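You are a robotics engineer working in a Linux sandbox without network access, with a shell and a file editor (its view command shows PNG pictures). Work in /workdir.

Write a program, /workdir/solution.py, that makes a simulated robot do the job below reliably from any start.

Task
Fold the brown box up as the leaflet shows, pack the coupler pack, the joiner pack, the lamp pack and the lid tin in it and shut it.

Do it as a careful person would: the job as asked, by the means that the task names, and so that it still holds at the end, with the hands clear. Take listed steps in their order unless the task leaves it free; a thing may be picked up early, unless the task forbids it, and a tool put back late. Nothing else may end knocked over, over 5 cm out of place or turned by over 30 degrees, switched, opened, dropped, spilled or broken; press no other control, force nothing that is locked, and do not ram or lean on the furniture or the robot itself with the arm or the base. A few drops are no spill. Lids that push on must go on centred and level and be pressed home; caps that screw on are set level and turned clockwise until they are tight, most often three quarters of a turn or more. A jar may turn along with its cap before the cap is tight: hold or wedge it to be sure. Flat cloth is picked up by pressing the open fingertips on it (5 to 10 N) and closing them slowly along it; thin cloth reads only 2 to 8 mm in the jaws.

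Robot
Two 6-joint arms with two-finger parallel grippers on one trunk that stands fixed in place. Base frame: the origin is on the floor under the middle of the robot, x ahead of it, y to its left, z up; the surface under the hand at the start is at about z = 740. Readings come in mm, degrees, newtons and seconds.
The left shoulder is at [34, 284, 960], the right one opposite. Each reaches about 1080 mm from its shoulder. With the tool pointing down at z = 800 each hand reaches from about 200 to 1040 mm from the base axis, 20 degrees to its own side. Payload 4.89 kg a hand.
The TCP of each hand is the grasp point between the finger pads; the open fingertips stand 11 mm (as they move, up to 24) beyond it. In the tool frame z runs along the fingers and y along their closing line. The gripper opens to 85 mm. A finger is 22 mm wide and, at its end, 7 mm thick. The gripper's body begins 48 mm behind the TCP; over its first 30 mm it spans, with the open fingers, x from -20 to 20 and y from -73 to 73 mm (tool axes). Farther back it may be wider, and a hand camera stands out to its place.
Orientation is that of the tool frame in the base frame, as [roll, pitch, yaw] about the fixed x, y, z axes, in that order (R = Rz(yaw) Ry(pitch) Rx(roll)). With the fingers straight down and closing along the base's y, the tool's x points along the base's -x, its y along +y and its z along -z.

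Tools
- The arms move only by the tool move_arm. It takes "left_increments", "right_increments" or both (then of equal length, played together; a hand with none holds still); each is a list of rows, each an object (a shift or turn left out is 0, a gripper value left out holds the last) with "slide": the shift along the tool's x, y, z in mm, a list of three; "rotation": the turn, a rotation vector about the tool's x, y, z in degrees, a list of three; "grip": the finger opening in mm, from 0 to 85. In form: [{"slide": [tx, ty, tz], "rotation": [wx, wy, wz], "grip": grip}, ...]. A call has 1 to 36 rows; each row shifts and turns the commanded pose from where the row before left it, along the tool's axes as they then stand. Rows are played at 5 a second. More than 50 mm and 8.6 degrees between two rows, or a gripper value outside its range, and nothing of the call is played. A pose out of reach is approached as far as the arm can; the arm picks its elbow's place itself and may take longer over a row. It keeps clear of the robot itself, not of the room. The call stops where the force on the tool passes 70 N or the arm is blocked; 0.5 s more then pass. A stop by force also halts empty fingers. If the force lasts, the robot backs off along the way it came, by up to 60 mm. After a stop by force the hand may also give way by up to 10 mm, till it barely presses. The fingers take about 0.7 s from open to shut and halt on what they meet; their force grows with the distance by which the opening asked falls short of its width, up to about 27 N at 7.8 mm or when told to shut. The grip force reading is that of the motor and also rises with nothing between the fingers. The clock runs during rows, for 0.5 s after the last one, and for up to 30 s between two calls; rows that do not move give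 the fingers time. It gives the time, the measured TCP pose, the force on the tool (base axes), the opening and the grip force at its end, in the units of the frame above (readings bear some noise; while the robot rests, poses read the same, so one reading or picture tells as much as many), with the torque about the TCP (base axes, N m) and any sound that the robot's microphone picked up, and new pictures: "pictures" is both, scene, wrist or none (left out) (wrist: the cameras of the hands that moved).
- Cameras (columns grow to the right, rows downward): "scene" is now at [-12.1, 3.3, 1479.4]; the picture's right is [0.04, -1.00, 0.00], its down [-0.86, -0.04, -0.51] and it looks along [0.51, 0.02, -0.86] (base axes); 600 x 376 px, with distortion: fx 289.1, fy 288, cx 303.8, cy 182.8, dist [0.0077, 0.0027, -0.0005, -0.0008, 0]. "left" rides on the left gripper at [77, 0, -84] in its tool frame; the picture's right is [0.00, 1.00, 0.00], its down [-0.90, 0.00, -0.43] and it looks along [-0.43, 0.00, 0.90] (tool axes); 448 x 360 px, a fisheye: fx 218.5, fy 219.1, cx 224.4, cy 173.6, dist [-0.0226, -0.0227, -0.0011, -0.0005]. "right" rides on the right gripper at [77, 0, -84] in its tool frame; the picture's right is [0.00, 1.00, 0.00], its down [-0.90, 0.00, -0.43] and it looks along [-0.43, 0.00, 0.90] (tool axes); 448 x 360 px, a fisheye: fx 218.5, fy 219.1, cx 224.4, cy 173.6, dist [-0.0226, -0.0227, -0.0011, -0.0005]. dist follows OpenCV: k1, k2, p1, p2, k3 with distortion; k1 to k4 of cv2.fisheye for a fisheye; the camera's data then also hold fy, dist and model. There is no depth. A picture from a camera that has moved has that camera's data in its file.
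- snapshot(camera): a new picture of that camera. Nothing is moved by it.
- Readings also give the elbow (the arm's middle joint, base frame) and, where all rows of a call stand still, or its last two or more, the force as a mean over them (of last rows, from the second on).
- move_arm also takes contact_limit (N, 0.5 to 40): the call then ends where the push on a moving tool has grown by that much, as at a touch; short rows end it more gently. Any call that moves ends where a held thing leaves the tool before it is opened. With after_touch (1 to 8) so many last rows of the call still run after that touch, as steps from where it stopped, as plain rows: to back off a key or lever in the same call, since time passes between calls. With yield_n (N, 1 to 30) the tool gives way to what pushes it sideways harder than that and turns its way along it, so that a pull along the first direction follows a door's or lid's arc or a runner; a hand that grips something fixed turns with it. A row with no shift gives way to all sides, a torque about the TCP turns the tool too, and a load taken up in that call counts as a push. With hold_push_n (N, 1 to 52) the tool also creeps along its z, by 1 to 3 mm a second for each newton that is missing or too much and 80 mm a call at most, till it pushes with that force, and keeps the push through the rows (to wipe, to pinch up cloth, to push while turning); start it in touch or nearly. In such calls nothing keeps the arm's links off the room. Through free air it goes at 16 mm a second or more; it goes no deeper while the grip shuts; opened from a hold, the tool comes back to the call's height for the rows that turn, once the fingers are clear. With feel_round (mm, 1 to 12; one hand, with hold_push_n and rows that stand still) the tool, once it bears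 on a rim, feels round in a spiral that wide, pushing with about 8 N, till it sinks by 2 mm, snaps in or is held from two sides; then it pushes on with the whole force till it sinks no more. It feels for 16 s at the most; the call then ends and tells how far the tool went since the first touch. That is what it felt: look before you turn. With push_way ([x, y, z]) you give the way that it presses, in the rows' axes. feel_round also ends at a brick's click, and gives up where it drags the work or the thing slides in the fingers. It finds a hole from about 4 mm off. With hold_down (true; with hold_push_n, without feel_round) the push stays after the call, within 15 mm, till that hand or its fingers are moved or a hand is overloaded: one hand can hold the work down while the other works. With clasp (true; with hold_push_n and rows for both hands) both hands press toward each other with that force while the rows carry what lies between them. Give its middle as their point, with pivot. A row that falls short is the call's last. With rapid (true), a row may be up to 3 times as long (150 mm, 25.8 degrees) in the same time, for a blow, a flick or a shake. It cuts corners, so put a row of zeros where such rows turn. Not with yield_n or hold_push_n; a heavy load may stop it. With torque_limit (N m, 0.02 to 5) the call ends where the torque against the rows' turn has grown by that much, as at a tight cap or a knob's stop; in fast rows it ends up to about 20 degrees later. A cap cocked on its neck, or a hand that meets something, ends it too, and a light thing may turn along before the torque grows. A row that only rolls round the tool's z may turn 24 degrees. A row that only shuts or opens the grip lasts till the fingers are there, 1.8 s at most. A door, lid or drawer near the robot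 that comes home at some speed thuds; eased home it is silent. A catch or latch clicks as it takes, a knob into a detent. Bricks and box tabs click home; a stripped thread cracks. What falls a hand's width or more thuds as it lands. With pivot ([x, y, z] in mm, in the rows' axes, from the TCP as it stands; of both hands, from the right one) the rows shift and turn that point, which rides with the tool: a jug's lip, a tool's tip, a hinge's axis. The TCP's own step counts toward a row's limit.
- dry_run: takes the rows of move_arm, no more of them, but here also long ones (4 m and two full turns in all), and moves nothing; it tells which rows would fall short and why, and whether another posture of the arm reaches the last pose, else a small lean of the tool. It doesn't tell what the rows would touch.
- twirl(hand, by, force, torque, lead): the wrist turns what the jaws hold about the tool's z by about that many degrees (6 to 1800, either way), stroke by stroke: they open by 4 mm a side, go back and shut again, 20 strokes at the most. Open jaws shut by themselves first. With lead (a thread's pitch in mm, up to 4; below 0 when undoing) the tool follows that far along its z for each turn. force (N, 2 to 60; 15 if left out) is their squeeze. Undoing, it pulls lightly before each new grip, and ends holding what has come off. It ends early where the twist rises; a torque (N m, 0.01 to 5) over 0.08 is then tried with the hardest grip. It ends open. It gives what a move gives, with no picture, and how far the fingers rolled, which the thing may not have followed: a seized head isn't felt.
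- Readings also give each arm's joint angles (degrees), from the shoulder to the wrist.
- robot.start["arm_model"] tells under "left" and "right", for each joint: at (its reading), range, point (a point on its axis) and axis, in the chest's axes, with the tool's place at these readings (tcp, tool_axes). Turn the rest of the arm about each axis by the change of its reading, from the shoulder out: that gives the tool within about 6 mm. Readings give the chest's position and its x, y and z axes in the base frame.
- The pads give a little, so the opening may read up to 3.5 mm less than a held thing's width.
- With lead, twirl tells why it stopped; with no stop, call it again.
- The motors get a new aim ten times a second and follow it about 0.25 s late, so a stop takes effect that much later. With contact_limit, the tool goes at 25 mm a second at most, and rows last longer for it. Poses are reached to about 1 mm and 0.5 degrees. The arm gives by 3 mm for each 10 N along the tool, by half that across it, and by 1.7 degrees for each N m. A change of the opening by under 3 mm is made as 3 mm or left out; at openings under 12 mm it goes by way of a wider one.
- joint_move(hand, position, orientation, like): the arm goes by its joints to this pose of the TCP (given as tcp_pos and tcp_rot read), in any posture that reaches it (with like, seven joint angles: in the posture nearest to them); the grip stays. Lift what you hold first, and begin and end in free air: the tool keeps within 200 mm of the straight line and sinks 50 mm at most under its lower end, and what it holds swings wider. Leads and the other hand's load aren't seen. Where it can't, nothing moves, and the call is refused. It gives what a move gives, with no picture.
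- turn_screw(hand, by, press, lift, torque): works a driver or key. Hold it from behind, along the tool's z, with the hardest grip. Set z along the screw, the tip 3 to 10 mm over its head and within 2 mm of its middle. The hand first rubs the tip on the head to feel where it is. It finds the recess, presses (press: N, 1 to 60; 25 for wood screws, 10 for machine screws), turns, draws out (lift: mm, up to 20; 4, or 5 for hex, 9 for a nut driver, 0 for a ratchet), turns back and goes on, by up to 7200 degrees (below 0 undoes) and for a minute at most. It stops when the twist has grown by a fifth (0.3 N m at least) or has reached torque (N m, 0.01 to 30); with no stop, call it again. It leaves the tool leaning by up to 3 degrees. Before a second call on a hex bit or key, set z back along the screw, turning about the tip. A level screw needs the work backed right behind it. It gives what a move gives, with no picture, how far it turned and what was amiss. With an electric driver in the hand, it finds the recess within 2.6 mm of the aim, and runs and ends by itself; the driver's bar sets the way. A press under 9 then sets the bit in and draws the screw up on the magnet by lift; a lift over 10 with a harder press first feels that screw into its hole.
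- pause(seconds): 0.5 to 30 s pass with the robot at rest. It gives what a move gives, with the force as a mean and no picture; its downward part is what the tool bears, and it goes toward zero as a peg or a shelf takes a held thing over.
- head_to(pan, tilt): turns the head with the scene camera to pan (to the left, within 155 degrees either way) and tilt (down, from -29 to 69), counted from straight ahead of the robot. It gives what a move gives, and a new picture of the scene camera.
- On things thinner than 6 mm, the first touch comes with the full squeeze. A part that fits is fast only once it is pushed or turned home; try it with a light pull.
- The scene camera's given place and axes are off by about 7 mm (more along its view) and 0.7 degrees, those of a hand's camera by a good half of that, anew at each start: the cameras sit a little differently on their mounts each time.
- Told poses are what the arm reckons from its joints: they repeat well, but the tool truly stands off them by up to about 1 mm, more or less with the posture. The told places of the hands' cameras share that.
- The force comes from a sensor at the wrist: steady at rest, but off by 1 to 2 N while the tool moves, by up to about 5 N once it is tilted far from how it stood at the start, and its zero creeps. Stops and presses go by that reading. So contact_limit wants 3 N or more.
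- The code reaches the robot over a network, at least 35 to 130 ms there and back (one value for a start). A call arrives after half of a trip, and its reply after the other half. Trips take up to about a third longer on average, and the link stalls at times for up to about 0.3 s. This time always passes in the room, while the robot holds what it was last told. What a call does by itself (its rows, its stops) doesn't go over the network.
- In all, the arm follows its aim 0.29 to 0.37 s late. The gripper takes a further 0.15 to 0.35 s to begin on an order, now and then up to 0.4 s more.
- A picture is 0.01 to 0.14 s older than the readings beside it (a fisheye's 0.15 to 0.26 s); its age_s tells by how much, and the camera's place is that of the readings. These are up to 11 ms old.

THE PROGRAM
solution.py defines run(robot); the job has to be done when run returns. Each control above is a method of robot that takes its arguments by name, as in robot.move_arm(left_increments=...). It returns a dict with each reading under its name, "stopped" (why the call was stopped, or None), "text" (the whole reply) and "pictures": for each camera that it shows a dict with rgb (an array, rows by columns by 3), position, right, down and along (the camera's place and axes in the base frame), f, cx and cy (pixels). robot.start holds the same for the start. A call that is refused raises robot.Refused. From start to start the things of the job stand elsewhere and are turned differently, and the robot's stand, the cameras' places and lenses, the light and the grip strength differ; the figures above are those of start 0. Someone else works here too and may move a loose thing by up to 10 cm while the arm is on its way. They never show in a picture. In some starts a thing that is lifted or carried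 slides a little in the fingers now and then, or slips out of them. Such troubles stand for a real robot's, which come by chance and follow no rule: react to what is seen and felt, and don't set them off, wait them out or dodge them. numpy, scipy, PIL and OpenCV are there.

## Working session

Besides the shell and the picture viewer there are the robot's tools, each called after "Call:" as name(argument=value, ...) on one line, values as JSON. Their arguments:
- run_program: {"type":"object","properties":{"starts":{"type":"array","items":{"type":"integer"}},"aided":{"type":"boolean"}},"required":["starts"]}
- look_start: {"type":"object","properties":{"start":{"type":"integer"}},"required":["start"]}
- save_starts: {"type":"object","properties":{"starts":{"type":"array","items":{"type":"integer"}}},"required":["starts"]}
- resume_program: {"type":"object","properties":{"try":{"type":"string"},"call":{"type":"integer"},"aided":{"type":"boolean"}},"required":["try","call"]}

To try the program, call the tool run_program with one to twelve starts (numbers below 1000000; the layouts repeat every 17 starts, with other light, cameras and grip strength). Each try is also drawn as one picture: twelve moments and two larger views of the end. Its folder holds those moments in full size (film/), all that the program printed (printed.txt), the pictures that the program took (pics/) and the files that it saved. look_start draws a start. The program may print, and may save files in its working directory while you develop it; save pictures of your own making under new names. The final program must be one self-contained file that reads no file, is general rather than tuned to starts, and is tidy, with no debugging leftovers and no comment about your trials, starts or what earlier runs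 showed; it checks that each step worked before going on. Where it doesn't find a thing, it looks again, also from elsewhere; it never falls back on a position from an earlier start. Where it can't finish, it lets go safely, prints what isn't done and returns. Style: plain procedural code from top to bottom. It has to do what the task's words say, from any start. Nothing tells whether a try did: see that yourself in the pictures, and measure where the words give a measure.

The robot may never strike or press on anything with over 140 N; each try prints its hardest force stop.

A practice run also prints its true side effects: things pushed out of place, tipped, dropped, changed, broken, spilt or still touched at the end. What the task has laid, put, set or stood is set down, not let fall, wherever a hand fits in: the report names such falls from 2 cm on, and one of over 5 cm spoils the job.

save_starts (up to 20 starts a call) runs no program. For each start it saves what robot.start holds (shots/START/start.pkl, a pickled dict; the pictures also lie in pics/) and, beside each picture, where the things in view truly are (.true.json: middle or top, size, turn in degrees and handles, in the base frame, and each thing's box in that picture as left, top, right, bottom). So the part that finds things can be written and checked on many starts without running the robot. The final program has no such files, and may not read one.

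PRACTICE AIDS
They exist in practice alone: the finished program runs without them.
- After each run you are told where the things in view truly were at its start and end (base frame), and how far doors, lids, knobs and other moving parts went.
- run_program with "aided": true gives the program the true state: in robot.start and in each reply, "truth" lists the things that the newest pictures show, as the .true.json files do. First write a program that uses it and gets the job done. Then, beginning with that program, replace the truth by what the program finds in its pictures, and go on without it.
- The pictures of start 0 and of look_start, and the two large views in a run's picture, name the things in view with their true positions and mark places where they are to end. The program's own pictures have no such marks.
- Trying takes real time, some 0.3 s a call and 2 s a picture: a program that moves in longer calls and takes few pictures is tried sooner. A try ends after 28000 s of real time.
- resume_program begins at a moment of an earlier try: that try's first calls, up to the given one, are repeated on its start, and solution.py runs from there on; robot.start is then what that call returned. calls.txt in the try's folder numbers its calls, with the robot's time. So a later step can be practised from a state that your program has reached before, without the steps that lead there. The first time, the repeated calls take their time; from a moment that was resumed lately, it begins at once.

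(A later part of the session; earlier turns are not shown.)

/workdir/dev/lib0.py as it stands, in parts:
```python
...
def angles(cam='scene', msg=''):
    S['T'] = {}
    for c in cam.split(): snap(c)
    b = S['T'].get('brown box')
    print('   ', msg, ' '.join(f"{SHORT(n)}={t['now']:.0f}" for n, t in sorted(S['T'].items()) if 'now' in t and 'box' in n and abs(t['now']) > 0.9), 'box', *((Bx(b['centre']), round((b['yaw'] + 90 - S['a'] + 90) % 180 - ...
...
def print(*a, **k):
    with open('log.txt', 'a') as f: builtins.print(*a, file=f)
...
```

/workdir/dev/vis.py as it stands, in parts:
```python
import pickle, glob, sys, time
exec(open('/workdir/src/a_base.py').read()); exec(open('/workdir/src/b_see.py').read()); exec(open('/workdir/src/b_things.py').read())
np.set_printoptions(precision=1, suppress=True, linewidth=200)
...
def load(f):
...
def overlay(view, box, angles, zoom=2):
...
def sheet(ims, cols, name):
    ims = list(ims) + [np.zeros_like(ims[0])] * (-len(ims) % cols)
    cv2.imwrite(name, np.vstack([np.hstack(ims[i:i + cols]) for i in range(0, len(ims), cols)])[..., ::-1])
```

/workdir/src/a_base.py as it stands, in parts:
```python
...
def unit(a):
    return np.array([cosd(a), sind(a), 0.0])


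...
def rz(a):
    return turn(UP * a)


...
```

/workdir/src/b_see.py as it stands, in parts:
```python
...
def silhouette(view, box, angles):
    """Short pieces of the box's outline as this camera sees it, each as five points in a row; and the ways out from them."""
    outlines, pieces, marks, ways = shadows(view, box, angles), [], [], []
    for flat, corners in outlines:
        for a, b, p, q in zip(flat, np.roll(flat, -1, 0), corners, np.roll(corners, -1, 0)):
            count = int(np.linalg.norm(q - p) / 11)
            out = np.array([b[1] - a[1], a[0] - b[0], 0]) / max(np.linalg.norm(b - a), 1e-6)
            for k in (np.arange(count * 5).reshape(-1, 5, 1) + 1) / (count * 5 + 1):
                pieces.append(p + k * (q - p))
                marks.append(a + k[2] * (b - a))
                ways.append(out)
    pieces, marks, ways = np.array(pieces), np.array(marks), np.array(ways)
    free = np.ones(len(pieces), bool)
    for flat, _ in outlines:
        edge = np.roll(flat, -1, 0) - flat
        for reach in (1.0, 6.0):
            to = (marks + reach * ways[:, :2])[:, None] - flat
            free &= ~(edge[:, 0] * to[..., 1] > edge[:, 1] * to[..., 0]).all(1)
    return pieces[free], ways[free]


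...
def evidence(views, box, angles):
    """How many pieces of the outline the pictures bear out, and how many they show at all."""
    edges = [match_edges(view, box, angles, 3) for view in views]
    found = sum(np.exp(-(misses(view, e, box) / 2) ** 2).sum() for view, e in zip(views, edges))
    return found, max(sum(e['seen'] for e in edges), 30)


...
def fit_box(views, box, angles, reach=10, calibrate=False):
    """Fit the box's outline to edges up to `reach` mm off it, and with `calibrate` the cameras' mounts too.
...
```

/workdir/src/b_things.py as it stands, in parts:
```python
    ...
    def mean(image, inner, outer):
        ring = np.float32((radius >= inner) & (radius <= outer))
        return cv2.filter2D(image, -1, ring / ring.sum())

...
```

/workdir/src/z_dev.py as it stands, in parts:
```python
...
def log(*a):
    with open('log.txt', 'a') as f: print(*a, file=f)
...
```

Call:
run_program(starts=[18,21,24,29,30,19], aided=true)

```text
start 18: the program ran to its end; ended at 683 s after 423 calls; force stops 2, the hardest at 70 N; side effects: none; picture: runs/055_start18/film.png
truly, at the start (base frame, mm): brown box middle [463.0, -20.0, 741.0], turned 118.0 degrees; coupler pack middle [286.0, 218.0, 749.0], turned 138.0 degrees; brown box inside top [462.0, -20.0, 743.0], turned 118.0 degrees; joiner pack middle [288.0, 105.0, 749.0], turned -80.0 degrees; lamp pack middle [556.0, -216.0, 749.0], turned -88.0 degrees; lid tin middle [251.0, -219.0, 749.0], turned -34.0 degrees; brown box left side middle [518.0, -120.0, 741.0], turned to 0.0 degrees (shut 90.0, open 0.0); brown box left back ear middle [446.0, -158.0, 741.0], turned to 0.0 degrees (shut 90.0, open 0.0); brown box left front ear middle [592.0, -80.0, 741.0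], turned to -0.0 degrees (shut 90.0, open 0.0); brown box right front ear middle [483.0, 121.0, 741.0], turned to -0.0 degrees (shut 90.0, open 0.0); brown box left lid wing middle [371.0, -187.0, 741.0], turned to 0.0 degrees (shut 90.0, open 0.0); brown box inner wall middle [580.0, 44.0, 741.0], turned to 0.0 degrees (shut 90.0, open 0.0); brown box wall top middle [558.0, 32.0, 741.0], turned to -0.0 degrees (shut 90.0, open 0.0); brown box right side middle [409.0, 81.0, 741.0], turned to 0.0 degrees (shut 90.0, open 0.0); brown box front wall middle [535.0, 19.0, 741.0], turned to -0.0 degrees (shut 90.0, open 0.0); folded red t-shirt middle [340.0, -437.0, 771.0], turned 1.0 degrees
truly, at the end (base frame, mm): brown box middle [485.0, -17.0, 741.0], turned 119.0 degrees; coupler pack middle [286.0, 218.0, 749.0], turned 138.0 degrees; brown box inside top [484.0, -18.0, 743.0], turned 119.0 degrees; joiner pack middle [288.0, 105.0, 749.0], turned -80.0 degrees; lamp pack middle [556.0, -216.0, 749.0], turned -88.0 degrees; lid tin middle [251.0, -219.0, 749.0], turned -34.0 degrees; brown box lid flap middle [308.0, -117.0, 804.0], turned to 79.2 degrees (shut 90.0, open 0.0); brown box wall top middle [534.0, 10.0, 787.0], turned to 77.6 degrees (shut 90.0, open 0.0); brown box inner wall middle [531.0, 8.0, 766.0], turned to 101.3 degrees (shut 90.0, open 0.0); brown box front wall middle [537.0, 12.0, 764.0], turned to 89.5 degrees (shut 90.0, open 0.0); brown box lid middle [351.0, -93.0, 769.0], turned to 4.2 degrees (shut 90.0, open 0.0); brown box right side middle [440.0, 63.0, 764.0], turned to 88.6 degrees (shut 90.0, open 0.0); brown box right back ear middle [403.0, 13.0, 765.0], turned to 87.4 degrees (shut 90.0, open 0.0); brown box left lid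 wing middle [395.0, -166.0, 786.0], turned to 95.2 degrees (shut 90.0, open 0.0); brown box right lid wing middle [311.0, -17.0, 786.0], turned to 95.2 degrees (shut 90.0, open 0.0); brown box left back ear middle [469.0, -103.0, 765.0], turned to 88.4 degrees (shut 90.0, open 0.0)
truly, parts that move: brown box left side turns from 90 (shut) to 0 (open) degrees: 0 at the start, 0 to 135.9 on the way, 88.6 at the end; brown box left back ear turns from 90 (shut) to 0 (open) degrees: 0 at the start, -3.1 to 155.6 on the way, 88.4 at the end; brown box left front ear turns from 90 (shut) to 0 (open) degrees: -0 at the start, -3.1 to 154.2 on the way, 89.6 at the end; brown box right front ear turns from 90 (shut) to 0 (open) degrees: -0 at the start, -2.6 to 152.8 on the way, 89.6 at the end; brown box left lid wing turns from 90 (shut) to 0 (open) degrees: 0 at the start, 0 to 166.4 on the way, 95.2 at the end; brown box inner wall turns from 90 (shut) to 0 (open) degrees: 0 at the start, 0 to 146.5 on the way, 101.3 at the end; brown box wall top turns from 90 (shut) to 0 (open) degrees: -0 at the start, -0 to 80.5 on the way, 77.6 at the end; brown box right side turns from 90 (shut) to 0 (open) degrees: 0 at the start, 0 to 135.7 on the way, 88.6 at the end
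Trouble while trying to raise the back wall: the right arm could not follow its path
Trouble while trying to raise the back wall: the right arm could not follow its path
Not done: raise the back wall; pack the things; shut the lid

start 21: the program ran to its end; ended at 958 s after 554 calls; force stops 0; side effects: none; picture: runs/055_start21/film.png
truly, at the start (base frame, mm): brown box middle [634.0, -9.0, 741.0], turned -41.0 degrees; coupler pack middle [361.0, 76.0, 749.0], turned 122.0 degrees; brown box inside top [635.0, -8.0, 743.0], turned -41.0 degrees; joiner pack middle [458.0, 99.0, 749.0], turned -108.0 degrees; lamp pack middle [857.0, -75.0, 749.0], turned -135.0 degrees; lid tin middle [729.0, -230.0, 749.0], turned -30.0 degrees; brown box left lid wing middle [660.0, 181.0, 741.0], turned to 0.0 degrees (shut 90.0, open 0.0); box leaflet middle [904.0, 309.0, 873.0], turned -61.0 degrees; brown box left back ear middle [600.0, 127.0, 741.0], turned to 0.0 degrees (shut 90.0, open 0.0); brown box lid flap middle [784.0, 166.0, 741.0], turned to 0.0 degrees (shut 90.0, open 0.0); brown box lid middle [737.0, 111.0, 741.0], turned to -0.0 degrees (shut 90.0, open 0.0); brown box back wall middle [687.0, 53.0, 741.0], turned to -0.0 degrees (shut 90.0, open 0.0); brown box left side middle [547.0, 65.0, 741.0], turned to 0.0 degrees (shut 90.0, open 0.0); brown box right front ear middle [666.0, -147.0, 741.0], turned to -0.0 degrees (shut 90.0, open 0.0); brown box right lid wing middle [817.0, 46.0, 741.0], turned to 0.0 degrees (shut 90.0, open 0.0); folded red t-shirt middle [903.0, -352.0, 771.0], turned 46.0 degrees
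truly, at the end (base frame, mm): brown box left side middle [573.0, 46.0, 764.0], turned to 89.6 degrees (shut 90.0, open 0.0); brown box wall top middle [606.0, -56.0, 787.0], turned to 76.8 degrees (shut 90.0, open 0.0); brown box front wall middle [604.0, -59.0, 764.0], turned to 89.5 degrees (shut 90.0, open 0.0); brown box inner wall middle [609.0, -54.0, 766.0], turned to 102.1 degrees (shut 90.0, open 0.0); brown box lid flap middle [612.0, -50.0, 767.0], turned to 86.0 degrees (shut 90.0, open 0.0); brown box back wall middle [682.0, 32.0, 764.0], turned to 87.3 degrees (shut 90.0, open 0.0); brown box right side middle [713.0, -73.0, 764.0], turned to 89.6 degrees (shut 90.0, open 0.0); brown box lid middle [647.0, -8.0, 786.0], turned to 93.6 degrees (shut 90.0, open 0.0); box leaflet middle [904.0, 309.0, 873.0], turned -61.0 degrees; folded red t-shirt middle [903.0, -352.0, 771.0], turned 46.0 degrees; folded red t-shirt middle [901.0, -340.0, 750.0], turned 44.0 degrees
truly, parts that move: brown box left lid wing turns from 90 (shut) to 0 (open) degrees: 0 at the start, 0 to 162.8 on the way, 93.2 at the end; brown box left back ear turns from 90 (shut) to 0 (open) degrees: 0 at the start, -1 to 154.4 on the way, 89.4 at the end; brown box lid flap turns from 90 (shut) to 0 (open) degrees: 0 at the start, 0 to 132.8 on the way, 86 at the end; brown box lid turns from 90 (shut) to 0 (open) degrees: -0 at the start, -0.1 to 93.7 on the way, 93.6 at the end; brown box back wall turns from 90 (shut) to 0 (open) degrees: -0 at the start, -0.2 to 90.6 on the way, 87.3 at the end; brown box left side turns from 90 (shut) to 0 (open) degrees: 0 at the start, 0 to 134.7 on the way, 89.6 at the end; brown box right front ear turns from 90 (shut) to 0 (open) degrees: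 -0 at the start, -2.3 to 152.9 on the way, 89.6 at the end; brown box right lid wing turns from 90 (shut) to 0 (open) degrees: 0 at the start, 0 to 166.1 on the way, 95.1 at the end
The box is folded, packed and shut.

start 24: the program ran to its end; ended at 911 s after 543 calls; force stops 0; side effects: none; picture: runs/055_start24/film.png
truly, at the start (base frame, mm): brown box middle [412.0, -111.0, 741.0], turned -88.0 degrees; coupler pack middle [412.0, 126.0, 749.0], turned -45.0 degrees; brown box inside top [414.0, -111.0, 743.0], turned -88.0 degrees; joiner pack middle [583.0, 65.0, 749.0], turned 168.0 degrees; lamp pack middle [507.0, -332.0, 749.0], turned 45.0 degrees; lid tin middle [381.0, -322.0, 749.0], turned 150.0 degrees; brown box left lid wing middle [569.0, -1.0, 741.0], turned to 0.0 degrees (shut 90.0, open 0.0); brown box left back ear middle [489.0, 6.0, 741.0], turned to 0.0 degrees (shut 90.0, open 0.0); folded red t-shirt middle [390.0, -537.0, 771.0], turned 1.0 degrees; brown box left side middle [408.0, 3.0, 741.0], turned to 0.0 degrees (shut 90.0, open 0.0); folded red t-shirt middle [397.0, -527.0, 750.0], turned -1.0 degrees; box leaflet middle [802.0, -27.0, 873.0], turned -85.0 degrees; brown box lid middle [570.0, -105.0, 741.0], turned to -0.0 degrees (shut 90.0, open 0.0); brown box back wall middle [494.0, -108.0, 741.0], turned to -0.0 degrees (shut 90.0, open 0.0); brown box lid flap middle [642.0, -102.0, 741.0], turned to 0.0 degrees (shut 90.0, open 0.0); brown box left front ear middle [324.0, 0.0, 741.0], turned to -0.0 degrees (shut 90.0, open 0.0)
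truly, at the end (base frame, mm): brown box middle [416.0, -114.0, 741.0], turned -88.0 degrees; folded red t-shirt middle [390.0, -537.0, 771.0], turned 1.0 degrees; folded red t-shirt middle [397.0, -527.0, 750.0], turned -1.0 degrees; brown box left side middle [413.0, -22.0, 764.0], turned to 89.7 degrees (shut 90.0, open 0.0); brown box right side middle [420.0, -205.0, 764.0], turned to 89.7 degrees (shut 90.0, open 0.0); brown box wall top middle [360.0, -116.0, 787.0], turned to 78.6 degrees (shut 90.0, open 0.0); brown box lid middle [423.0, -114.0, 786.0], turned to 93.6 degrees (shut 90.0, open 0.0); brown box lid flap middle [368.0, -116.0, 767.0], turned to 86.1 degrees (shut 90.0, open 0.0); brown box inner wall middle [364.0, -116.0, 766.0], turned to 100.4 degrees (shut 90.0, open 0.0); brown box front wall middle [357.0, -116.0, 764.0], turned to 89.5 degrees (shut 90.0, open 0.0); brown box back wall middle [476.0, -111.0, 764.0], turned to 87.3 degrees (shut 90.0, open 0.0)
truly, parts that move: brown box left lid wing turns from 90 (shut) to 0 (open) degrees: 0 at the start, 0 to 166.7 on the way, 95.3 at the end; brown box left back ear turns from 90 (shut) to 0 (open) degrees: 0 at the start, -2.3 to 155.3 on the way, 89.5 at the end; brown box left side turns from 90 (shut) to 0 (open) degrees: 0 at the start, 0 to 135.5 on the way, 89.7 at the end; brown box lid turns from 90 (shut) to 0 (open) degrees: -0 at the start, -0.1 to 94.6 on the way, 93.6 at the end; brown box back wall turns from 90 (shut) to 0 (open) degrees: -0 at the start, -0.3 to 90.6 on the way, 87.3 at the end; brown box lid flap turns from 90 (shut) to 0 (open) degrees: 0 at the start, -0.1 to 136.4 on the way, 86.1 at the end; brown box left front ear turns from 90 (shut)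 to 0 (open) degrees: -0 at the start, -2.3 to 154.2 on the way, 89.6 at the end; brown box right side turns from 90 (shut) to 0 (open) degrees: 0 at the start, 0 to 137 on the way, 89.7 at the end
The box is folded, packed and shut.

start 29: the program ran to its end; ended at 984 s after 570 calls; force stops 0; side effects: none; picture: runs/055_start29/film.png
truly, at the start (base frame, mm): brown box middle [623.0, -49.0, 741.0], turned -34.0 degrees; coupler pack middle [570.0, 201.0, 749.0], turned -52.0 degrees; brown box inside top [624.0, -48.0, 743.0], turned -34.0 degrees; joiner pack middle [463.0, 87.0, 749.0], turned -5.0 degrees; lamp pack middle [896.0, -49.0, 749.0], turned -171.0 degrees; lid tin middle [816.0, -159.0, 749.0], turned -73.0 degrees; brown box left lid wing middle [625.0, 142.0, 741.0], turned to 0.0 degrees (shut 90.0, open 0.0); brown box left back ear middle [573.0, 82.0, 741.0], turned to 0.0 degrees (shut 90.0, open 0.0); brown box inner wall middle [549.0, -160.0, 741.0], turned to -0.0 degrees (shut 90.0, open 0.0); brown box wall top middle [563.0, -139.0, 741.0], turned to -0.0 degrees (shut 90.0, open 0.0); brown box right front ear middle [671.0, -182.0, 741.0], turned to -0.0 degrees (shut 90.0, open 0.0); brown box front wall middle [577.0, -117.0, 741.0], turned to -0.0 degrees (shut 90.0, open 0.0); brown box left side middle [528.0, 14.0, 741.0], turned to 0.0 degrees (shut 90.0, open 0.0); brown box lid middle [710.0, 83.0, 741.0], turned to -0.0 degrees (shut 90.0, open 0.0); brown box right side middle [718.0, -112.0, 741.0], turned to 0.0 degrees (shut 90.0, open 0.0); brown box lid flap middle [750.0, 143.0, 741.0], turned to 0.0 degrees (shut 90.0, open 0.0)
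truly, at the end (base frame, mm): brown box wall top middle [604.0, -103.0, 787.0], turned to 79.3 degrees (shut 90.0, open 0.0); brown box left side middle [558.0, -6.0, 764.0], turned to 89.6 degrees (shut 90.0, open 0.0); brown box front wall middle [603.0, -105.0, 764.0], turned to 89.5 degrees (shut 90.0, open 0.0); brown box inner wall middle [606.0, -99.0, 766.0], turned to 99.6 degrees (shut 90.0, open 0.0); brown box lid flap middle [609.0, -96.0, 768.0], turned to 86.6 degrees (shut 90.0, open 0.0); brown box back wall middle [668.0, -5.0, 764.0], turned to 87.2 degrees (shut 90.0, open 0.0); brown box lid middle [639.0, -50.0, 786.0], turned to 92.9 degrees (shut 90.0, open 0.0); brown box right side middle [712.0, -106.0, 764.0], turned to 89.6 degrees (shut 90.0, open 0.0); folded red t-shirt middle [903.0, -352.0, 771.0], turned 46.0 degrees; box leaflet middle [926.0, 304.0, 873.0], turned -51.0 degrees; folded red t-shirt middle [901.0, -340.0, 750.0], turned 44.0 degrees
truly, parts that move: brown box left lid wing turns from 90 (shut) to 0 (open) degrees: 0 at the start, 0 to 164.1 on the way, 93.7 at the end; brown box left back ear turns from 90 (shut) to 0 (open) degrees: 0 at the start, -1.5 to 155.4 on the way, 89.4 at the end; brown box inner wall turns from 90 (shut) to 0 (open) degrees: -0 at the start, -0 to 145.9 on the way, 99.6 at the end; brown box wall top turns from 90 (shut) to 0 (open) degrees: -0 at the start, -0 to 82.4 on the way, 79.3 at the end; brown box right front ear turns from 90 (shut) to 0 (open) degrees: -0 at the start, -3.2 to 154.1 on the way, 89.6 at the end; brown box front wall turns from 90 (shut) to 0 (open) degrees: -0 at the start, -0.3 to 90.7 on the way, 89.5 at the end; brown box left side turns from 90 (shut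) to 0 (open) degrees: 0 at the start, 0 to 135 on the way, 89.6 at the end; brown box lid turns from 90 (shut) to 0 (open) degrees: -0 at the start, -0.6 to 93.4 on the way, 92.9 at the end
The box is folded, packed and shut.

start 30: the program ran to its end; ended at 854 s after 496 calls; force stops 0; side effects: none; picture: runs/055_start30/film.png
truly, at the start (base frame, mm): brown box middle [467.0, -121.0, 741.0], turned -145.0 degrees; coupler pack middle [580.0, 164.0, 749.0], turned -157.0 degrees; brown box inside top [468.0, -123.0, 743.0], turned -145.0 degrees; joiner pack middle [247.0, 160.0, 749.0], turned 75.0 degrees; lamp pack middle [299.0, -277.0, 749.0], turned 92.0 degrees; lid tin middle [266.0, -179.0, 749.0], turned 178.0 degrees; brown box lid flap middle [599.0, -311.0, 741.0], turned to 0.0 degrees (shut 90.0, open 0.0); brown box lid middle [558.0, -251.0, 741.0], turned to -0.0 degrees (shut 90.0, open 0.0); brown box right lid wing middle [474.0, -313.0, 741.0], turned to 0.0 degrees (shut 90.0, open 0.0); brown box left lid wing middle [644.0, -195.0, 741.0], turned to 0.0 degrees (shut 90.0, open 0.0); brown box back wall middle [514.0, -189.0, 741.0], turned to -0.0 degrees (shut 90.0, open 0.0); brown box right back ear middle [420.0, -253.0, 741.0], turned to 0.0 degrees (shut 90.0, open 0.0); brown box left back ear middle [607.0, -123.0, 741.0], turned to 0.0 degrees (shut 90.0, open 0.0); folded red t-shirt middle [340.0, -487.0, 771.0], turned 1.0 degrees; brown box right side middle [373.0, -187.0, 741.0], turned to 0.0 degrees (shut 90.0, open 0.0); folded red t-shirt middle [347.0, -477.0, 750.0], turned -1.0 degrees
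truly, at the end (base frame, mm): folded red t-shirt middle [340.0, -487.0, 771.0], turned 1.0 degrees; folded red t-shirt middle [347.0, -477.0, 750.0], turned -1.0 degrees; brown box wall top middle [445.0, -76.0, 787.0], turned to 75.7 degrees (shut 90.0, open 0.0); brown box front wall middle [443.0, -73.0, 764.0], turned to 89.6 degrees (shut 90.0, open 0.0); brown box inner wall middle [447.0, -79.0, 766.0], turned to 103.1 degrees (shut 90.0, open 0.0); brown box lid flap middle [450.0, -83.0, 769.0], turned to 87.0 degrees (shut 90.0, open 0.0); brown box right side middle [401.0, -174.0, 764.0], turned to 89.6 degrees (shut 90.0, open 0.0); brown box back wall middle [511.0, -172.0, 764.0], turned to 87.2 degrees (shut 90.0, open 0.0); brown box left side middle [552.0, -70.0, 764.0], turned to 89.6 degrees (shut 90.0, open 0.0); brown box lid middle [481.0, -128.0, 787.0], turned to 92.5 degrees (shut 90.0, open 0.0); red t-shirt middle [734.0, -600.0, 743.0], its own corners (two of the hem, then the upper outer ends) [[474.0, -417.0, 742.0], [475.0, -782.0, 745.0], [861.0, -874.0, 745.0], [861.0, -325.0, 743.0]], the middle of its top edge [958.0, -600.0, 742.0], 100% lying open; box leaflet middle [824.0, 11.0, 873.0], turned -82.0 degrees
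truly, parts that move: brown box lid flap turns from 90 (shut) to 0 (open) degrees: 0 at the start, 0 to 135.9 on the way, 87 at the end; brown box lid turns from 90 (shut) to 0 (open) degrees: -0 at the start, -0.6 to 93.6 on the way, 92.5 at the end; brown box right lid wing turns from 90 (shut) to 0 (open) degrees: 0 at the start, 0 to 163.9 on the way, 93.8 at the end; brown box left lid wing turns from 90 (shut) to 0 (open) degrees: 0 at the start, 0 to 166.4 on the way, 95.1 at the end; brown box back wall turns from 90 (shut) to 0 (open) degrees: -0 at the start, -0.2 to 90.6 on the way, 87.2 at the end; brown box right back ear turns from 90 (shut) to 0 (open) degrees: 0 at the start, -2.9 to 154.1 on the way, 89.4 at the end; brown box left back ear turns from 90 (shut) to 0 (open) degrees: 0 at the start, -1.7 to 153.9 on the way, 89.6 at the end; brown box right side turns from 90 (shut) to 0 (open) degrees: 0 at the start, 0 to 135.5 on the way, 89.6 at the end
The box is folded, packed and shut.

start 19: the program ran to its end; ended at 1033 s after 659 calls; force stops 0; side effects: none; picture: runs/055_start19/film.png
truly, at the start (base frame, mm): brown box middle [372.0, 27.0, 741.0], turned -70.0 degrees; coupler pack middle [302.0, 203.0, 749.0], turned -159.0 degrees; brown box inside top [374.0, 27.0, 743.0], turned -70.0 degrees; joiner pack middle [432.0, 297.0, 749.0], turned 121.0 degrees; lamp pack middle [457.0, -174.0, 749.0], turned -81.0 degrees; lid tin middle [259.0, -192.0, 749.0], turned 74.0 degrees; brown box left lid wing middle [489.0, 178.0, 741.0], turned to 0.0 degrees (shut 90.0, open 0.0); brown box right back ear middle [487.0, -53.0, 741.0], turned to 0.0 degrees (shut 90.0, open 0.0); brown box left back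 ear middle [410.0, 161.0, 741.0], turned to 0.0 degrees (shut 90.0, open 0.0); brown box lid flap middle [589.0, 104.0, 741.0], turned to 0.0 degrees (shut 90.0, open 0.0); brown box right side middle [410.0, -81.0, 741.0], turned to 0.0 degrees (shut 90.0, open 0.0); brown box lid middle [521.0, 80.0, 741.0], turned to -0.0 degrees (shut 90.0, open 0.0); brown box right lid wing middle [558.0, -17.0, 741.0], turned to 0.0 degrees (shut 90.0, open 0.0); folded red t-shirt middle [340.0, -387.0, 771.0], turned 1.0 degrees; brown box right front ear middle [331.0, -109.0, 741.0], turned to -0.0 degrees (shut 90.0, open 0.0); folded red t-shirt middle [347.0, -378.0, 750.0], turned -1.0 degrees
truly, at the end (base frame, mm): brown box inside top [380.0, 26.0, 743.0], turned -71.0 degrees; folded red t-shirt middle [340.0, -387.0, 771.0], turned 1.0 degrees; folded red t-shirt middle [347.0, -378.0, 750.0], turned -1.0 degrees; brown box right side middle [408.0, -61.0, 764.0], turned to 89.6 degrees (shut 90.0, open 0.0); brown box left side middle [347.0, 112.0, 764.0], turned to 89.6 degrees (shut 90.0, open 0.0); brown box wall top middle [325.0, 7.0, 787.0], turned to 80.6 degrees (shut 90.0, open 0.0); brown box back wall middle [435.0, 46.0, 764.0], turned to 87.3 degrees (shut 90.0, open 0.0); brown box lid middle [385.0, 28.0, 786.0], turned to 93.5 degrees (shut 90.0, open 0.0); brown box lid flap middle [333.0, 10.0, 767.0], turned to 86.1 degrees (shut 90.0, open 0.0); brown box inner wall middle [329.0, 8.0, 765.0], turned to 98.4 degrees (shut 90.0, open 0.0); brown box front wall middle [322.0, 6.0, 764.0], turned to 89.4 degrees (shut 90.0, open 0.0)
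truly, parts that move: brown box left lid wing turns from 90 (shut) to 0 (open) degrees: 0 at the start, 0 to 166.1 on the way, 95.1 at the end; brown box right back ear turns from 90 (shut) to 0 (open) degrees: 0 at the start, -3.5 to 154.2 on the way, 84.8 at the end; brown box left back ear turns from 90 (shut) to 0 (open) degrees: 0 at the start, -3.9 to 154.4 on the way, 89.4 at the end; brown box lid flap turns from 90 (shut) to 0 (open) degrees: 0 at the start, -0.1 to 135.7 on the way, 86.1 at the end; brown box right side turns from 90 (shut) to 0 (open) degrees: 0 at the start, 0 to 136.1 on the way, 89.6 at the end; brown box lid turns from 90 (shut) to 0 (open) degrees: -0 at the start, -0.2 to 94.4 on the way, 93.5 at the end; brown box right lid wing turns from 90 (shut) to 0 (open) degrees: 0 at the start, 0 to 165.8 on the way, 94.9 at the end; brown box right front ear turns from 90 (shut) to 0 (open) degrees: -0 at the start, -3.5 to 154.9 on the way, 89.6 at the end
The box is folded, packed and shut.
```

```bash
cd /workdir && cat > dev/sum.sh <<'E'
#!/bin/bash
for x in /workdir/runs/$1*; do echo "## $x $(tail -1 $x/printed.txt)"; grep -h 'lean\|~~\|TROUBLE\|FAILED\|BAD\|NOT DONE\|lost\|blocked\|no edge\|aside\| end ' $x/log.txt | cut -c1-${2:-190} | head -${3:-25}; done; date
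E
chmod +x dev/sum.sh; dev/sum.sh 055
```

```text
## /workdir/runs/055_start18 Not done: raise the back wall; pack the things; shut the lid
    find d30 0.64 moved [-4.2 -3.3 -0.2] err [ 5.   0.6 -0.2] BAD IW=101 LBE=88 LS=89 flap=79 RBE=88 RS=89
    lean right [ 7.6 15.6] gap 384
    lean right [10.3 20. ] gap 375
   ~~ ["right hand out of reach, approached as far as the arm can: row 8 (row 8: the arm would meet the robot's body; short by 21.0 mm and 1.0 degrees)"]
TROUBLE the right arm could not follow its path
     FAILED BW=5 FW=90 IW=101 LBE=88 LS=89 lid=3 flap=79 RBE=88 RS=89 WT=78 [ 0.7  1.8 -0.1]
[636] no edge | r [215.8  -0.5   0.1] F[4.5 0.3 6.4] w36 
     FAILED BW=5 FW=90 IW=101 LBE=88 LS=89 lid=4 flap=79 RBE=88 RS=89 WT=78 [8.3 0.6 0.1]
    lean right [ 5.4 10.3] gap 384
    lean right [ 8.  14.6] gap 375
   ~~ ["right hand out of reach, approached as far as the arm can: row 8 (row 8: the arm would meet the robot's body; short by 21.0 mm and 1.0 degrees)"]
TROUBLE the right arm could not follow its path
     FAILED BW=14 FW=90 IW=101 LBE=88 LS=89 lid=4 flap=79 RBE=87 RS=89 WT=78 [1.2 0.7 0.3]
NOT DONE raise the back wall
     end FW=90 IW=101 LBE=88 LLW=95 lid=4 flap=79 RBE=87 RLW=95 RS=89 WT=78 [1.2 0.7 0.3]
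## /workdir/runs/055_start19 The box is folded, packed and shut.
    aside coupler pack [ 74.5 179.9   3.7] [ 49.4 252.5   0. ]
    find d34 0.65 moved [8.3 2.8 0. ] err [8.4 0.1 0.1] BAD IW=98 LBE=88 LS=89 flap=80 RBE=88 RS=89
    find d35 0.66 moved [ 0.3 -0.1  0.2] err [ 8.7 -0.1  0.3] BAD 
    find d38 0.66 moved [8.5 2.5 0. ] err [8.  0.3 0.2] BAD IW=98 LBE=88 LS=89 flap=80 RBE=88 RS=89
    find d39 0.67 moved [-0.   0.1 -0. ] err [8.  0.4 0.2] BAD 
    find d42 0.66 moved [8.4 2.2 0.2] err [ 8.1 -0.1  0.5] BAD IW=98 LBE=88 LS=89 flap=80 RBE=88 RS=89
    find d43 0.69 moved [ 0.3  0.4 -0.2] err [8.5 0.2 0.3] BAD 
    find d46 0.63 moved [8.7 2.7 0.1] err [8.8 0.2 0.3] BAD IW=98 LBE=88 LS=89 flap=80 RBE=88 RS=89
    find d47 0.66 moved [-0.   0.3 -0. ] err [8.8 0.4 0.3] BAD 
    find d50 0.66 moved [9.2 2.8 0.3] err [ 9.2 -0.1  0.6] BAD IW=98 LBE=88 LS=89 flap=80 RBE=88 RS=89
    find d51 0.64 moved [-1.1 -0.2 -0.3] err [8.1 0.1 0.3] BAD 
    find d64 0.75 moved [8.  2.3 0.1] err [9.5 0.4 0.5] BAD BW=43 FW=89 IW=98 LBE=88 lid=3 flap=80 RBE=88 RLW=95 RS=89 WT=81
    find d65 0.74 moved [-0.  -0.1 -0.1] err [9.5 0.4 0.4] BAD 
    find d77 0.74 moved [ 8.5  3.  -0.2] err [9.8 0.4 0.4] BAD BW=43 FW=89 IW=98 LBE=88 lid=3 flap=80 RBE=85 RLW=95 RS=89 WT=81
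    find d78 0.74 moved [ 0.  -0.1 -0. ] err [9.8 0.3 0.4] BAD 
     end BW=87 FW=89 IW=98 LBE=89 LLW=95 LS=90 lid=94 flap=86 RLW=95 RS=90 WT=81 [0.3 0.1 0.1]
## /workdir/runs/055_start21 The box is folded, packed and shut.
    lean left [-4.8  3.7] gap 106
    lean left [-3.3  4.1] gap 107
    find d23 0.57 moved [-1.3 -1.4 -0.5] err [-5.6  0.5 -0.5] BAD FW=38 IW=85 LBE=88 LFE=86 LS=80 RBE=89 RFE=87 RS=81
    lean right [-3.5 -2.1] gap 455
    lean right [-23.7 -13.3] gap 207
    lean right [-13.9  -8.1] gap 193
    find d40 0.73 moved [-0.5 -0.9  0.3] err [-1.6  0.   1.4] BAD 
    find d45 0.72 moved [ 6.6  7.2 -0.1] err [9.2 0.2 0.6] BAD BW=42 FW=90 IW=101 LBE=88 lid=6 flap=79 RBE=89 RLW=95 RS=89 WT=78
    find d47 0.73 moved [ 5.8  6.3 -0.1] err [9.3 0.1 0.5] BAD 
    find d48 0.72 moved [-0.1 -0.   0.1] err [9.2 0.1 0.6] BAD 
     end BW=87 FW=90 IW=102 LBE=89 LLW=93 LS=90 lid=94 flap=86 RBE=89 RLW=95 RS=90 WT=77 [-0.2  0.  -0.2]
## /workdir/runs/055_start24 The box is folded, packed and shut.
    lean right [9.3 5.2] gap 310
    find d30 0.61 moved [ 7.2 -0.   0.1] err [6.3 0.6 0.3] BAD IW=100 LBE=89 LS=89 flap=81 RBE=88 RS=89
    aside joiner pack [174.8 170.4   3.9] [170.1 200.6   0. ]
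   ~~ ['left hand out of reach, approached as far as the arm can: row 5 (row 5: the arm would meet the other arm; short by 17.0 mm and 0.0 degrees)']
   ~~ ['left hand out of reach, approached as far as the arm can: row 1 (row 1: the arm would meet the other arm; short by 17.0 mm and 0.0 degrees)']
     end BW=87 FW=90 IW=100 LLW=95 LS=90 lid=94 flap=86 RLW=96 RS=90 WT=79 [-0.   1.2  0.3]
## /workdir/runs/055_start29 The box is folded, packed and shut.
    lean left [-10.3   3.4] gap 101
    lean left [-16.6   7.8] gap 94
    lean left [-6.1  7.2] gap 103
    lean left [-14.6  12.6] gap 93
    lean right [ 8.2 -5. ] gap 102
    lean right [ 7.1 -7.1] gap 102
    find d22 0.70 moved [ 0.2 -1.6  0.4] err [-3.8 -0.8  0. ] BAD FW=38 IW=85 LBE=89 LFE=87 LS=81 RBE=88 RFE=89 RS=81 WT=2
    find d23 0.69 moved [0.4 0.5 0.4] err [-3.2 -0.9  0.5] BAD 
    aside coupler pack [178.4 189.3   3.7] [171.9 199.4   0. ]
    lean right [-6.3 -3.5] gap 194
     FAILED FW=89 IW=99 LBE=88 LLW=94 LS=89 flap=79 RS=89 WT=80 [ 2.2 -0.7 -0.3]
    lean right [-6.8 -3.8] gap 194
    find d40 0.65 moved [ 2.1  3.7 -0. ] err [ 4.9 -0.9 -0.2] BAD IW=99 LBE=88 LLW=94 LS=89 flap=79 RBE=88 RLW=94 RS=89
[667] no edge | r [ 171.9 -115.3    0.4] F[ 2.2 -0.8  0.3] w14 
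    lean right [-7.2 -4. ] gap 186
    lean right [-42.9 -18.8] gap 536
     end BW=87 FW=90 IW=100 LBE=89 LLW=94 LS=90 lid=93 flap=87 RLW=94 RS=90 WT=79 [ 0.1 -0.1  0.1]
## /workdir/runs/055_start30 The box is folded, packed and shut.
     end BW=87 FW=90 IW=103 LS=90 lid=92 flap=87 RBE=89 RLW=94 RS=90 WT=76 [-0.2 -1.   0.7]
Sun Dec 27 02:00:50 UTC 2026
```

```bash
cd /workdir && cat > dev/ov.py <<'E'
exec(open('/workdir/dev/vis.py').read())
ims = []
for a in sys.argv[1:]:
    d = load(a); t = d['true']
    print(a, [evidence([v], t, d['angles']) for v in d['views']], [evidence([v], t + 8.7 * unit(t[2]), d['angles']) for v in d['views']])
    ims += [overlay(v, t, d['angles']) for v in d['views']]
sheet(ims, 2, '/workdir/dev/show.png')
E
python3 dev/ov.py 055_start19:34 055_start19:64; grep -v '(-6\|(-5\|grip [0-9]' runs/055_start18/log.txt | sed -n '/raise the back/,$p' | cut -c1-200 | head -40
```

```text
055_start19:34 [(np.float64(38.852708576586906), np.int64(74)), (np.float64(23.837101346064124), np.int64(47))] [(np.float64(54.762424714867365), np.int64(74)), (np.float64(20.849153016057937), np.int64(46))]
055_start19:64 [(np.float64(53.86443451585792), np.int64(95)), (np.float64(27.948555876164175), np.int64(42))] [(np.float64(59.4986995235411), np.int64(85)), (np.float64(26.570867795053775), np.int64(40))]
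[571] === raise the back wall 
    find d35 0.86 moved [ 0.4 -1.1  0. ] err [-0.2  1.2 -0.1]  FW=90 IW=101 LBE=88 LFE=90 LS=89 RBE=88 RFE=90 RS=89 WT=78
[581] hold | l [-0.6 -8.8  5.8] F[ 5.6 -7.4 34. ] w22 
    find d36 0.72 moved [ 0.5 -1.   0.1] err [ 0.7  1.8 -0.1]  
[594] catch, edge off -0.7 | r [224.2   0.2   0.3] F[5.2 3.  3.8] w37 
[597] lifted | r [140.    0.2 135.5] F[-0.1  1.1 -1.3] w36 
     back lifted BW=5 FW=90 IW=101 LBE=88 LS=89 lid=3 flap=79 RBE=88 RS=89 WT=78 [ 0.7  1.8 -0.1]
    lean right [ 7.6 15.6] gap 384
    lean right [10.3 20. ] gap 375
   ~~ ["right hand out of reach, approached as far as the arm can: row 8 (row 8: the arm would meet the robot's body; short by 21.0 mm and 1.0 degrees)"]
TROUBLE the right arm could not follow its path
     FAILED BW=5 FW=90 IW=101 LBE=88 LS=89 lid=3 flap=79 RBE=88 RS=89 WT=78 [ 0.7  1.8 -0.1]
[603] !! | l [  0.1 -11.2  47.2] F[-0.4 -0.6 -0.7] w20 STOP stopped in row 3 (left hand): the held thing left the tool; the commanded pose is now the measured one
[606] === raise the back wall 
    find d37 0.69 moved [0.2 1.2 0. ] err [ 0.8  0.4 -0. ]  BW=5 FW=90 IW=101 LBE=88 LLW=95 LS=89 lid=3 RBE=88 RS=89 WT=78
[617] hold | l [ 0.2 -9.   5.9] F[ 6.4 -5.3 33.8] w21 
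    find d38 0.62 moved [ 0.5 -0.8  0.1] err [0.3 0.5 0.1]  BW=5 FW=90 IW=101 LBE=88 LS=89 lid=3 flap=79 RBE=88 RS=89 WT=78
[630] !! | r [229.5  -0.2   0.2] F[-1.   1.3  1. ] w36 STOP stopped in row 2 (right hand): the force on the tool passed its limit at 70 N (the readings are from after the
[631] !! | r [222.8  -0.1   0.2] F[-0.5  1.1  0. ] w36 STOP stopped in row 1 (right hand): the force on the tool passed its limit at 70 N (the readings are from after the
[636] no edge | r [215.8  -0.5   0.1] F[4.5 0.3 6.4] w36 
     FAILED BW=5 FW=90 IW=101 LBE=88 LS=89 lid=4 flap=79 RBE=88 RS=89 WT=78 [8.3 0.6 0.1]
[642] === raise the back wall 
    find d39 0.70 moved [6.6 4.5 0.2] err [ 0.4 -0.1  0.2]  BW=5 FW=90 IW=101 LBE=88 LLW=95 LS=89 lid=4 RBE=88 RS=89 WT=78
    find d40 0.69 moved [ 0.  -0.2 -0. ] err [0.4 0.1 0.2]  
[656] hold | l [-0.6 -8.7  5.8] F[ 5.9 -4.4 34. ] w21 
    find d41 0.62 moved [ 0.6 -1.   0.1] err [0.4 1.2 0.3]  BW=5 FW=90 IW=101 LBE=88 LS=89 lid=4 flap=79 RBE=88 RS=89 WT=78
[670] catch, edge off -2.8 | r [222.1  -0.2   0.3] F[ 4.9 -0.3  3.1] w36 
[673] lifted | r [139.2   0.6 136. ] F[1.1 1.4 0.1] w36 
     back lifted BW=14 FW=90 IW=101 LBE=88 LS=89 lid=4 flap=79 RBE=87 RS=89 WT=78 [1.2 0.7 0.3]
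    lean right [ 5.4 10.3] gap 384
    lean right [ 8.  14.6] gap 375
   ~~ ["right hand out of reach, approached as far as the arm can: row 8 (row 8: the arm would meet the robot's body; short by 21.0 mm and 1.0 degrees)"]
TROUBLE the right arm could not follow its path
     FAILED BW=14 FW=90 IW=101 LBE=88 LS=89 lid=4 flap=79 RBE=87 RS=89 WT=78 [1.2 0.7 0.3]
[679] !! | l [  0.1 -11.4  53.3] F[-0.8 -0.8 -0.1] w20 STOP stopped in row 3 (left hand): the held thing left the tool; the commanded pose is now the measured one
NOT DONE raise the back wall
     end FW=90 IW=101 LBE=88 LLW=95 lid=4 flap=79 RBE=87 RLW=95 RS=89 WT=78 [1.2 0.7 0.3]
```

View /workdir/dev/show.png

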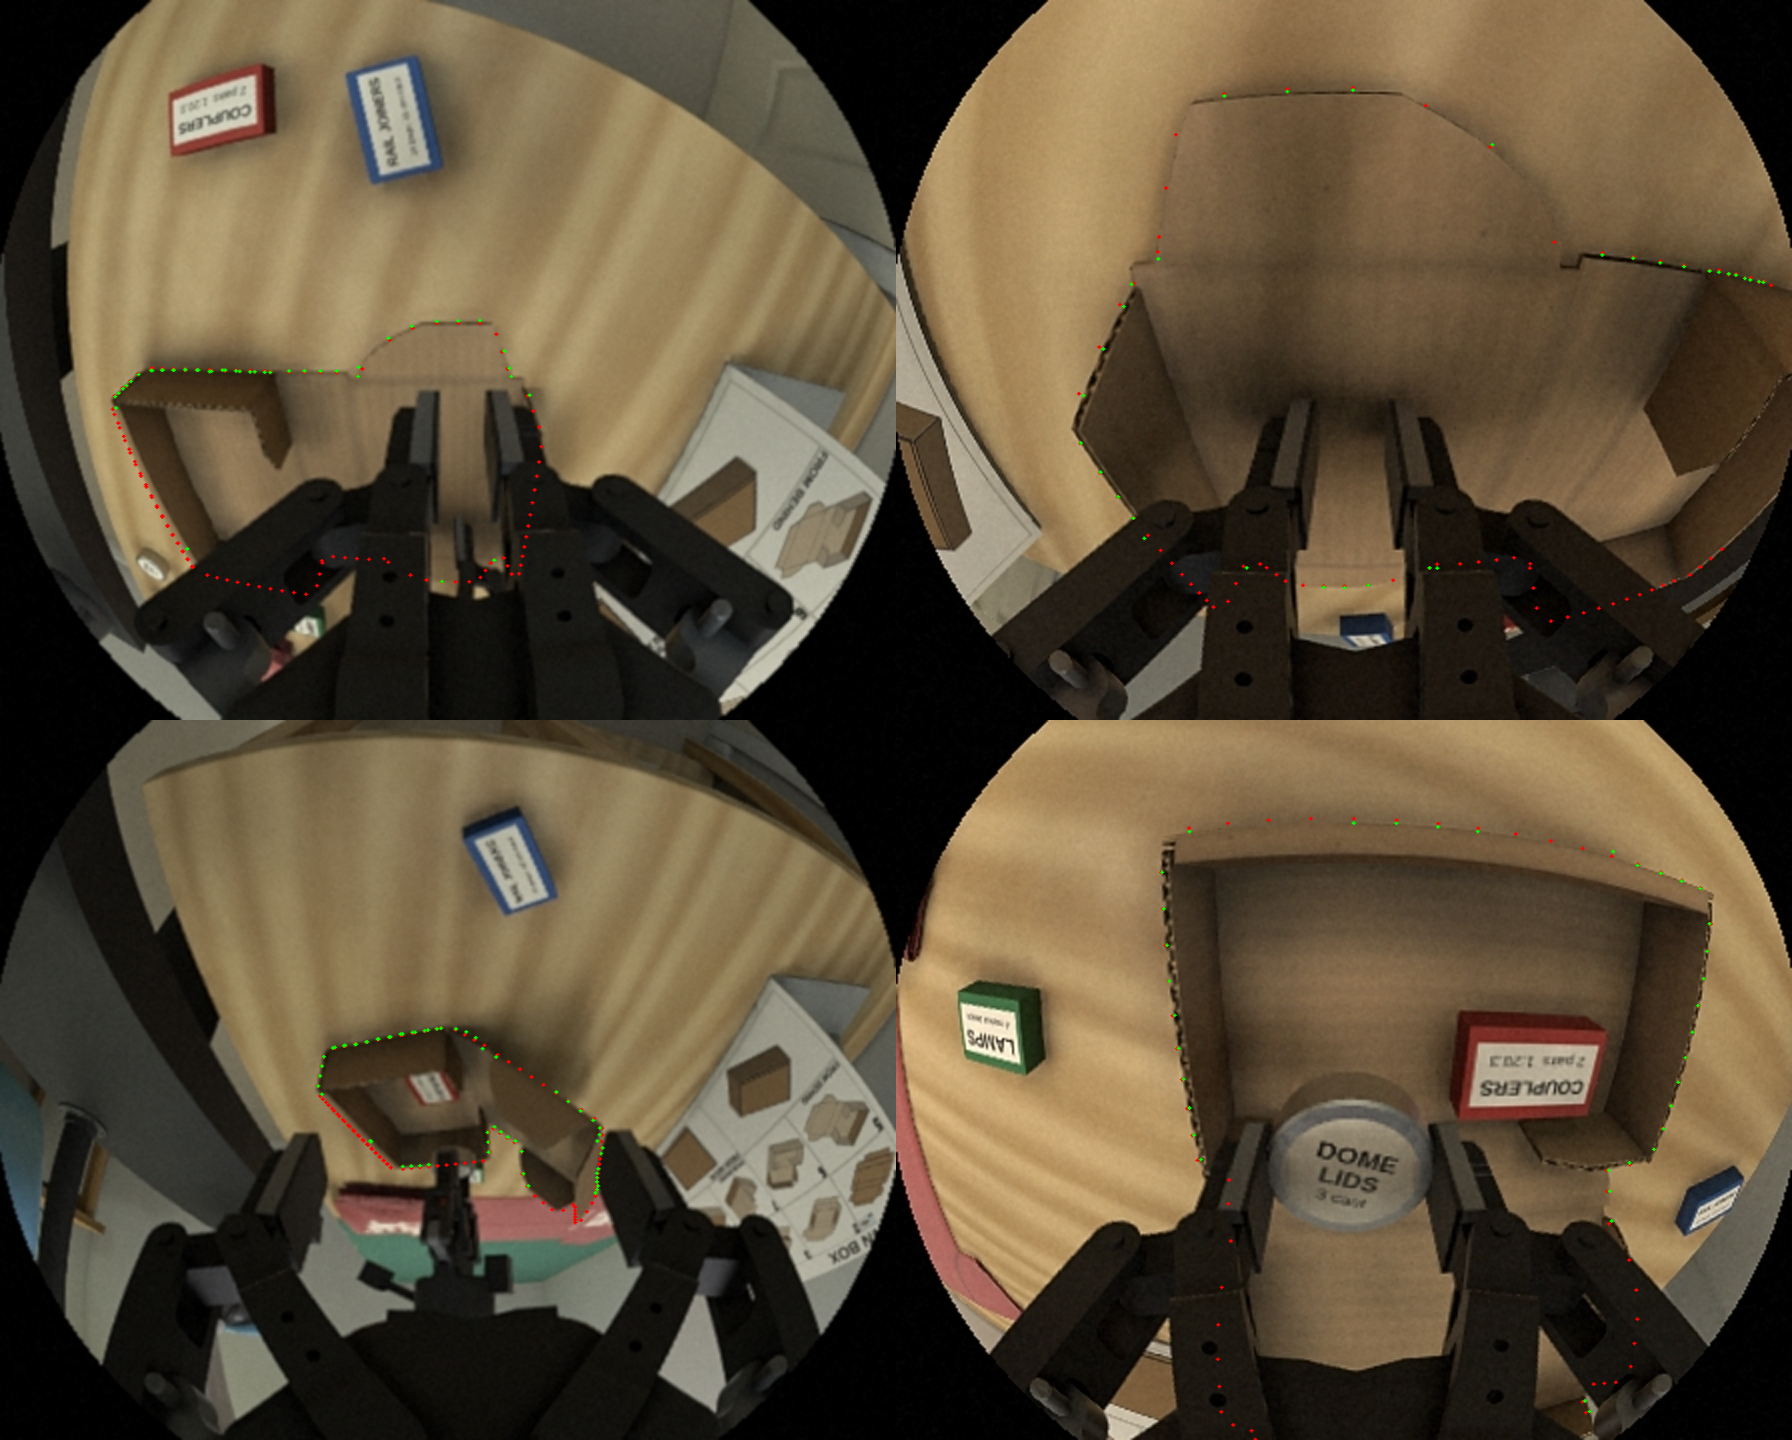

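```bash
cd /workdir && for k in "'side'" "'ear'" "'wing'" flap "front top inner \[" "front top inner (" back; do echo "-- $k"; grep -h "folds.*$k" runs/055*/log.txt | sed 's/.*\[//; s/\]//' | awk -v k="$k" '{m=-999; for(i=2;i<=NF;i++) if($i>m) m=$i; printf "%d ", $1-m} END{print ""}'; done; grep -n -B3 -A3 "folds ('wing', -1" runs/055_start29/log.txt | cut -c1-170 | head -12
```

```text
-- 'side'
2 2 17 14 14 2 -1 14 11 21 27 16 26 25 10 3 1 15 17 40 27 15 21 27 7 32 22 13 26 13 
-- 'ear'
7 11 14 7 3 11 12 4 4 5 9 6 14 3 14 7 1 5 9 7 10 7 9 6 
-- 'wing'
5 6 7 0 9 10 0 5 3 -3 9 -2 18 
-- flap
31 33 27 20 25 19 
-- front top inner \[
21 26 10 21 25 16 
-- front top inner (
14 21 10 40 7 13 
-- back
-30 -25 23 21 -17 -17 26 26 -33 -35 17 18 -18 -23 24 24 -25 -26 27 26 
124-[615] lifted | r [ 171.8 -101.2   36. ] F[ 0.6 -4.2  6.1] w14 
125-[626] overfolded | r [172.3 -71.9   9.9] F[0.9 0.1 3.6] w14 
126-    find d38 0.81 moved [-0.1  1.4 -0.3] err [ 2.2 -0.7 -0.3]  FW=89 IW=99 LBE=88 LLW=94 LS=89 flap=79 RS=89 WT=80
127:    folds ('wing', -1) [67 65 67 70 67]
128-     FAILED FW=89 IW=99 LBE=88 LLW=94 LS=89 flap=79 RS=89 WT=80 [ 2.2 -0.7 -0.3]
129-[639] === fold the second wing up 
130-    find d39 0.75 moved [ 0.6 -1.6  0.1] err [ 1.2 -2.  -0.2]  LBE=88 LLW=94 LS=89 flap=79 RBE=88 RLW=94 RS=89 WT=80
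--
135-    lean right [-7.2 -4. ] gap 186
136-[677] !! | l [155.4  34.9  55.8] F[ 0.1  0.6 -1. ] w19 STOP stopped in row 3 (left hand): the held thing left the tool; the commanded pose is now the measured one
137-    find d41 0.85 moved [-2.8 -2.4 -0.1] err [ 1.4  0.1 -0.3]  FW=89 IW=99 LBE=88 LLW=94 LS=89 flap=79 RS=89 WT=80
138:    folds ('wing', -1) [80 68 69 71 70]awk: warning: escape sequence `\[' treated as plain `['
```

```bash
cd /workdir && python3 - <<'E'
def sub(f, a, b):
    s = open('src/' + f).read(); assert s.count(a) == 1, (f, a); open('src/' + f, 'w').write(s.replace(a, b))
sub('b_see.py', '''    return pieces[free], ways[free]
''', '''    if angles.get('top', 0) > 60 and angles.get('lid', 0) < 60:
        # The locked front wall's top is as light as the wood: what shows of it is its inner edge.
        pieces[(pieces[:, :, 0] < -57).all(1) & (pieces[:, :, 2] > 44).all(1)] += [RIM, 0, 0]
    return pieces[free], ways[free]
''')
E
cat > dev/fit3.py <<'E'
exec(open('/workdir/dev/vis.py').read())
from multiprocessing import Pool
def one(f):
    global RIM
    d = load(f)
    if len(d['views']) != 2 or d['true'] is None or d['angles'].get('top', 0) < 60 or d['angles'].get('lid', 0) > 60: return
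    A = d['angles']; t = d['true']; out = []
    err = lambda x: np.append((x[:2] - t[:2]) @ rz(t[2])[:2, :2], x[2] - t[2])
    for RIM, off in ((7, 0), (8.5, 0), (8.5, 5), (8.5, -5)):
        s, x = fit_box(d['views'], t + off * unit(t[2]), A, 10 if off else 3); out.append([s, *err(np.array(x))])
    return f[-16:], np.array(out)
with Pool(2) as p: r = [x for x in p.map(one, sorted(glob.glob('/workdir/runs/055*/d*.pkl'))) if x]
a = np.array([x[1] for x in r]); np.set_printoptions(precision=2)
print(len(a)); print(a.mean(0)); print(a.std(0))
np.set_printoptions(precision=1)
for f, o in r:
    if np.abs(o[1:, 1:] * [1, 1, 2]).max() > 2.6: print(f, *o[1:] * [100, 1, 1, 1])
E
time python3 dev/fit3.py
```

```text
152
[[ 0.84  0.21 -0.03  0.28]
 [ 0.84 -0.15 -0.04  0.28]
 [ 0.84 -0.14 -0.04  0.28]
 [ 0.84 -0.17 -0.04  0.28]]
[[0.08 1.01 0.87 0.31]
 [0.08 0.93 0.87 0.3 ]
 [0.07 0.97 0.88 0.31]
 [0.08 0.97 0.88 0.31]]
start18/d033.pkl [75.  -2.6 -0.  -0.3] [74.3 -2.5 -0.1 -0.3] [75.1 -2.6 -0.  -0.3]
start21/d035.pkl [71.7 -3.8 -1.1  0.3] [70.8 -4.  -1.1  0.3] [70.9 -4.1 -1.1  0.4]
start29/d037.pkl [74.7 -2.6 -2.2 -0.1] [74.9 -3.3 -2.2  0. ] [76.7 -3.4 -2.2  0.1]
start29/d040.pkl [70.6 -3.1 -1.1 -0.1] [70.1 -3.2 -1.  -0.1] [70.1 -3.1 -1.1 -0.1]
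real	0m52.606s
user	1m34.584s
sys	0m0.771s
```

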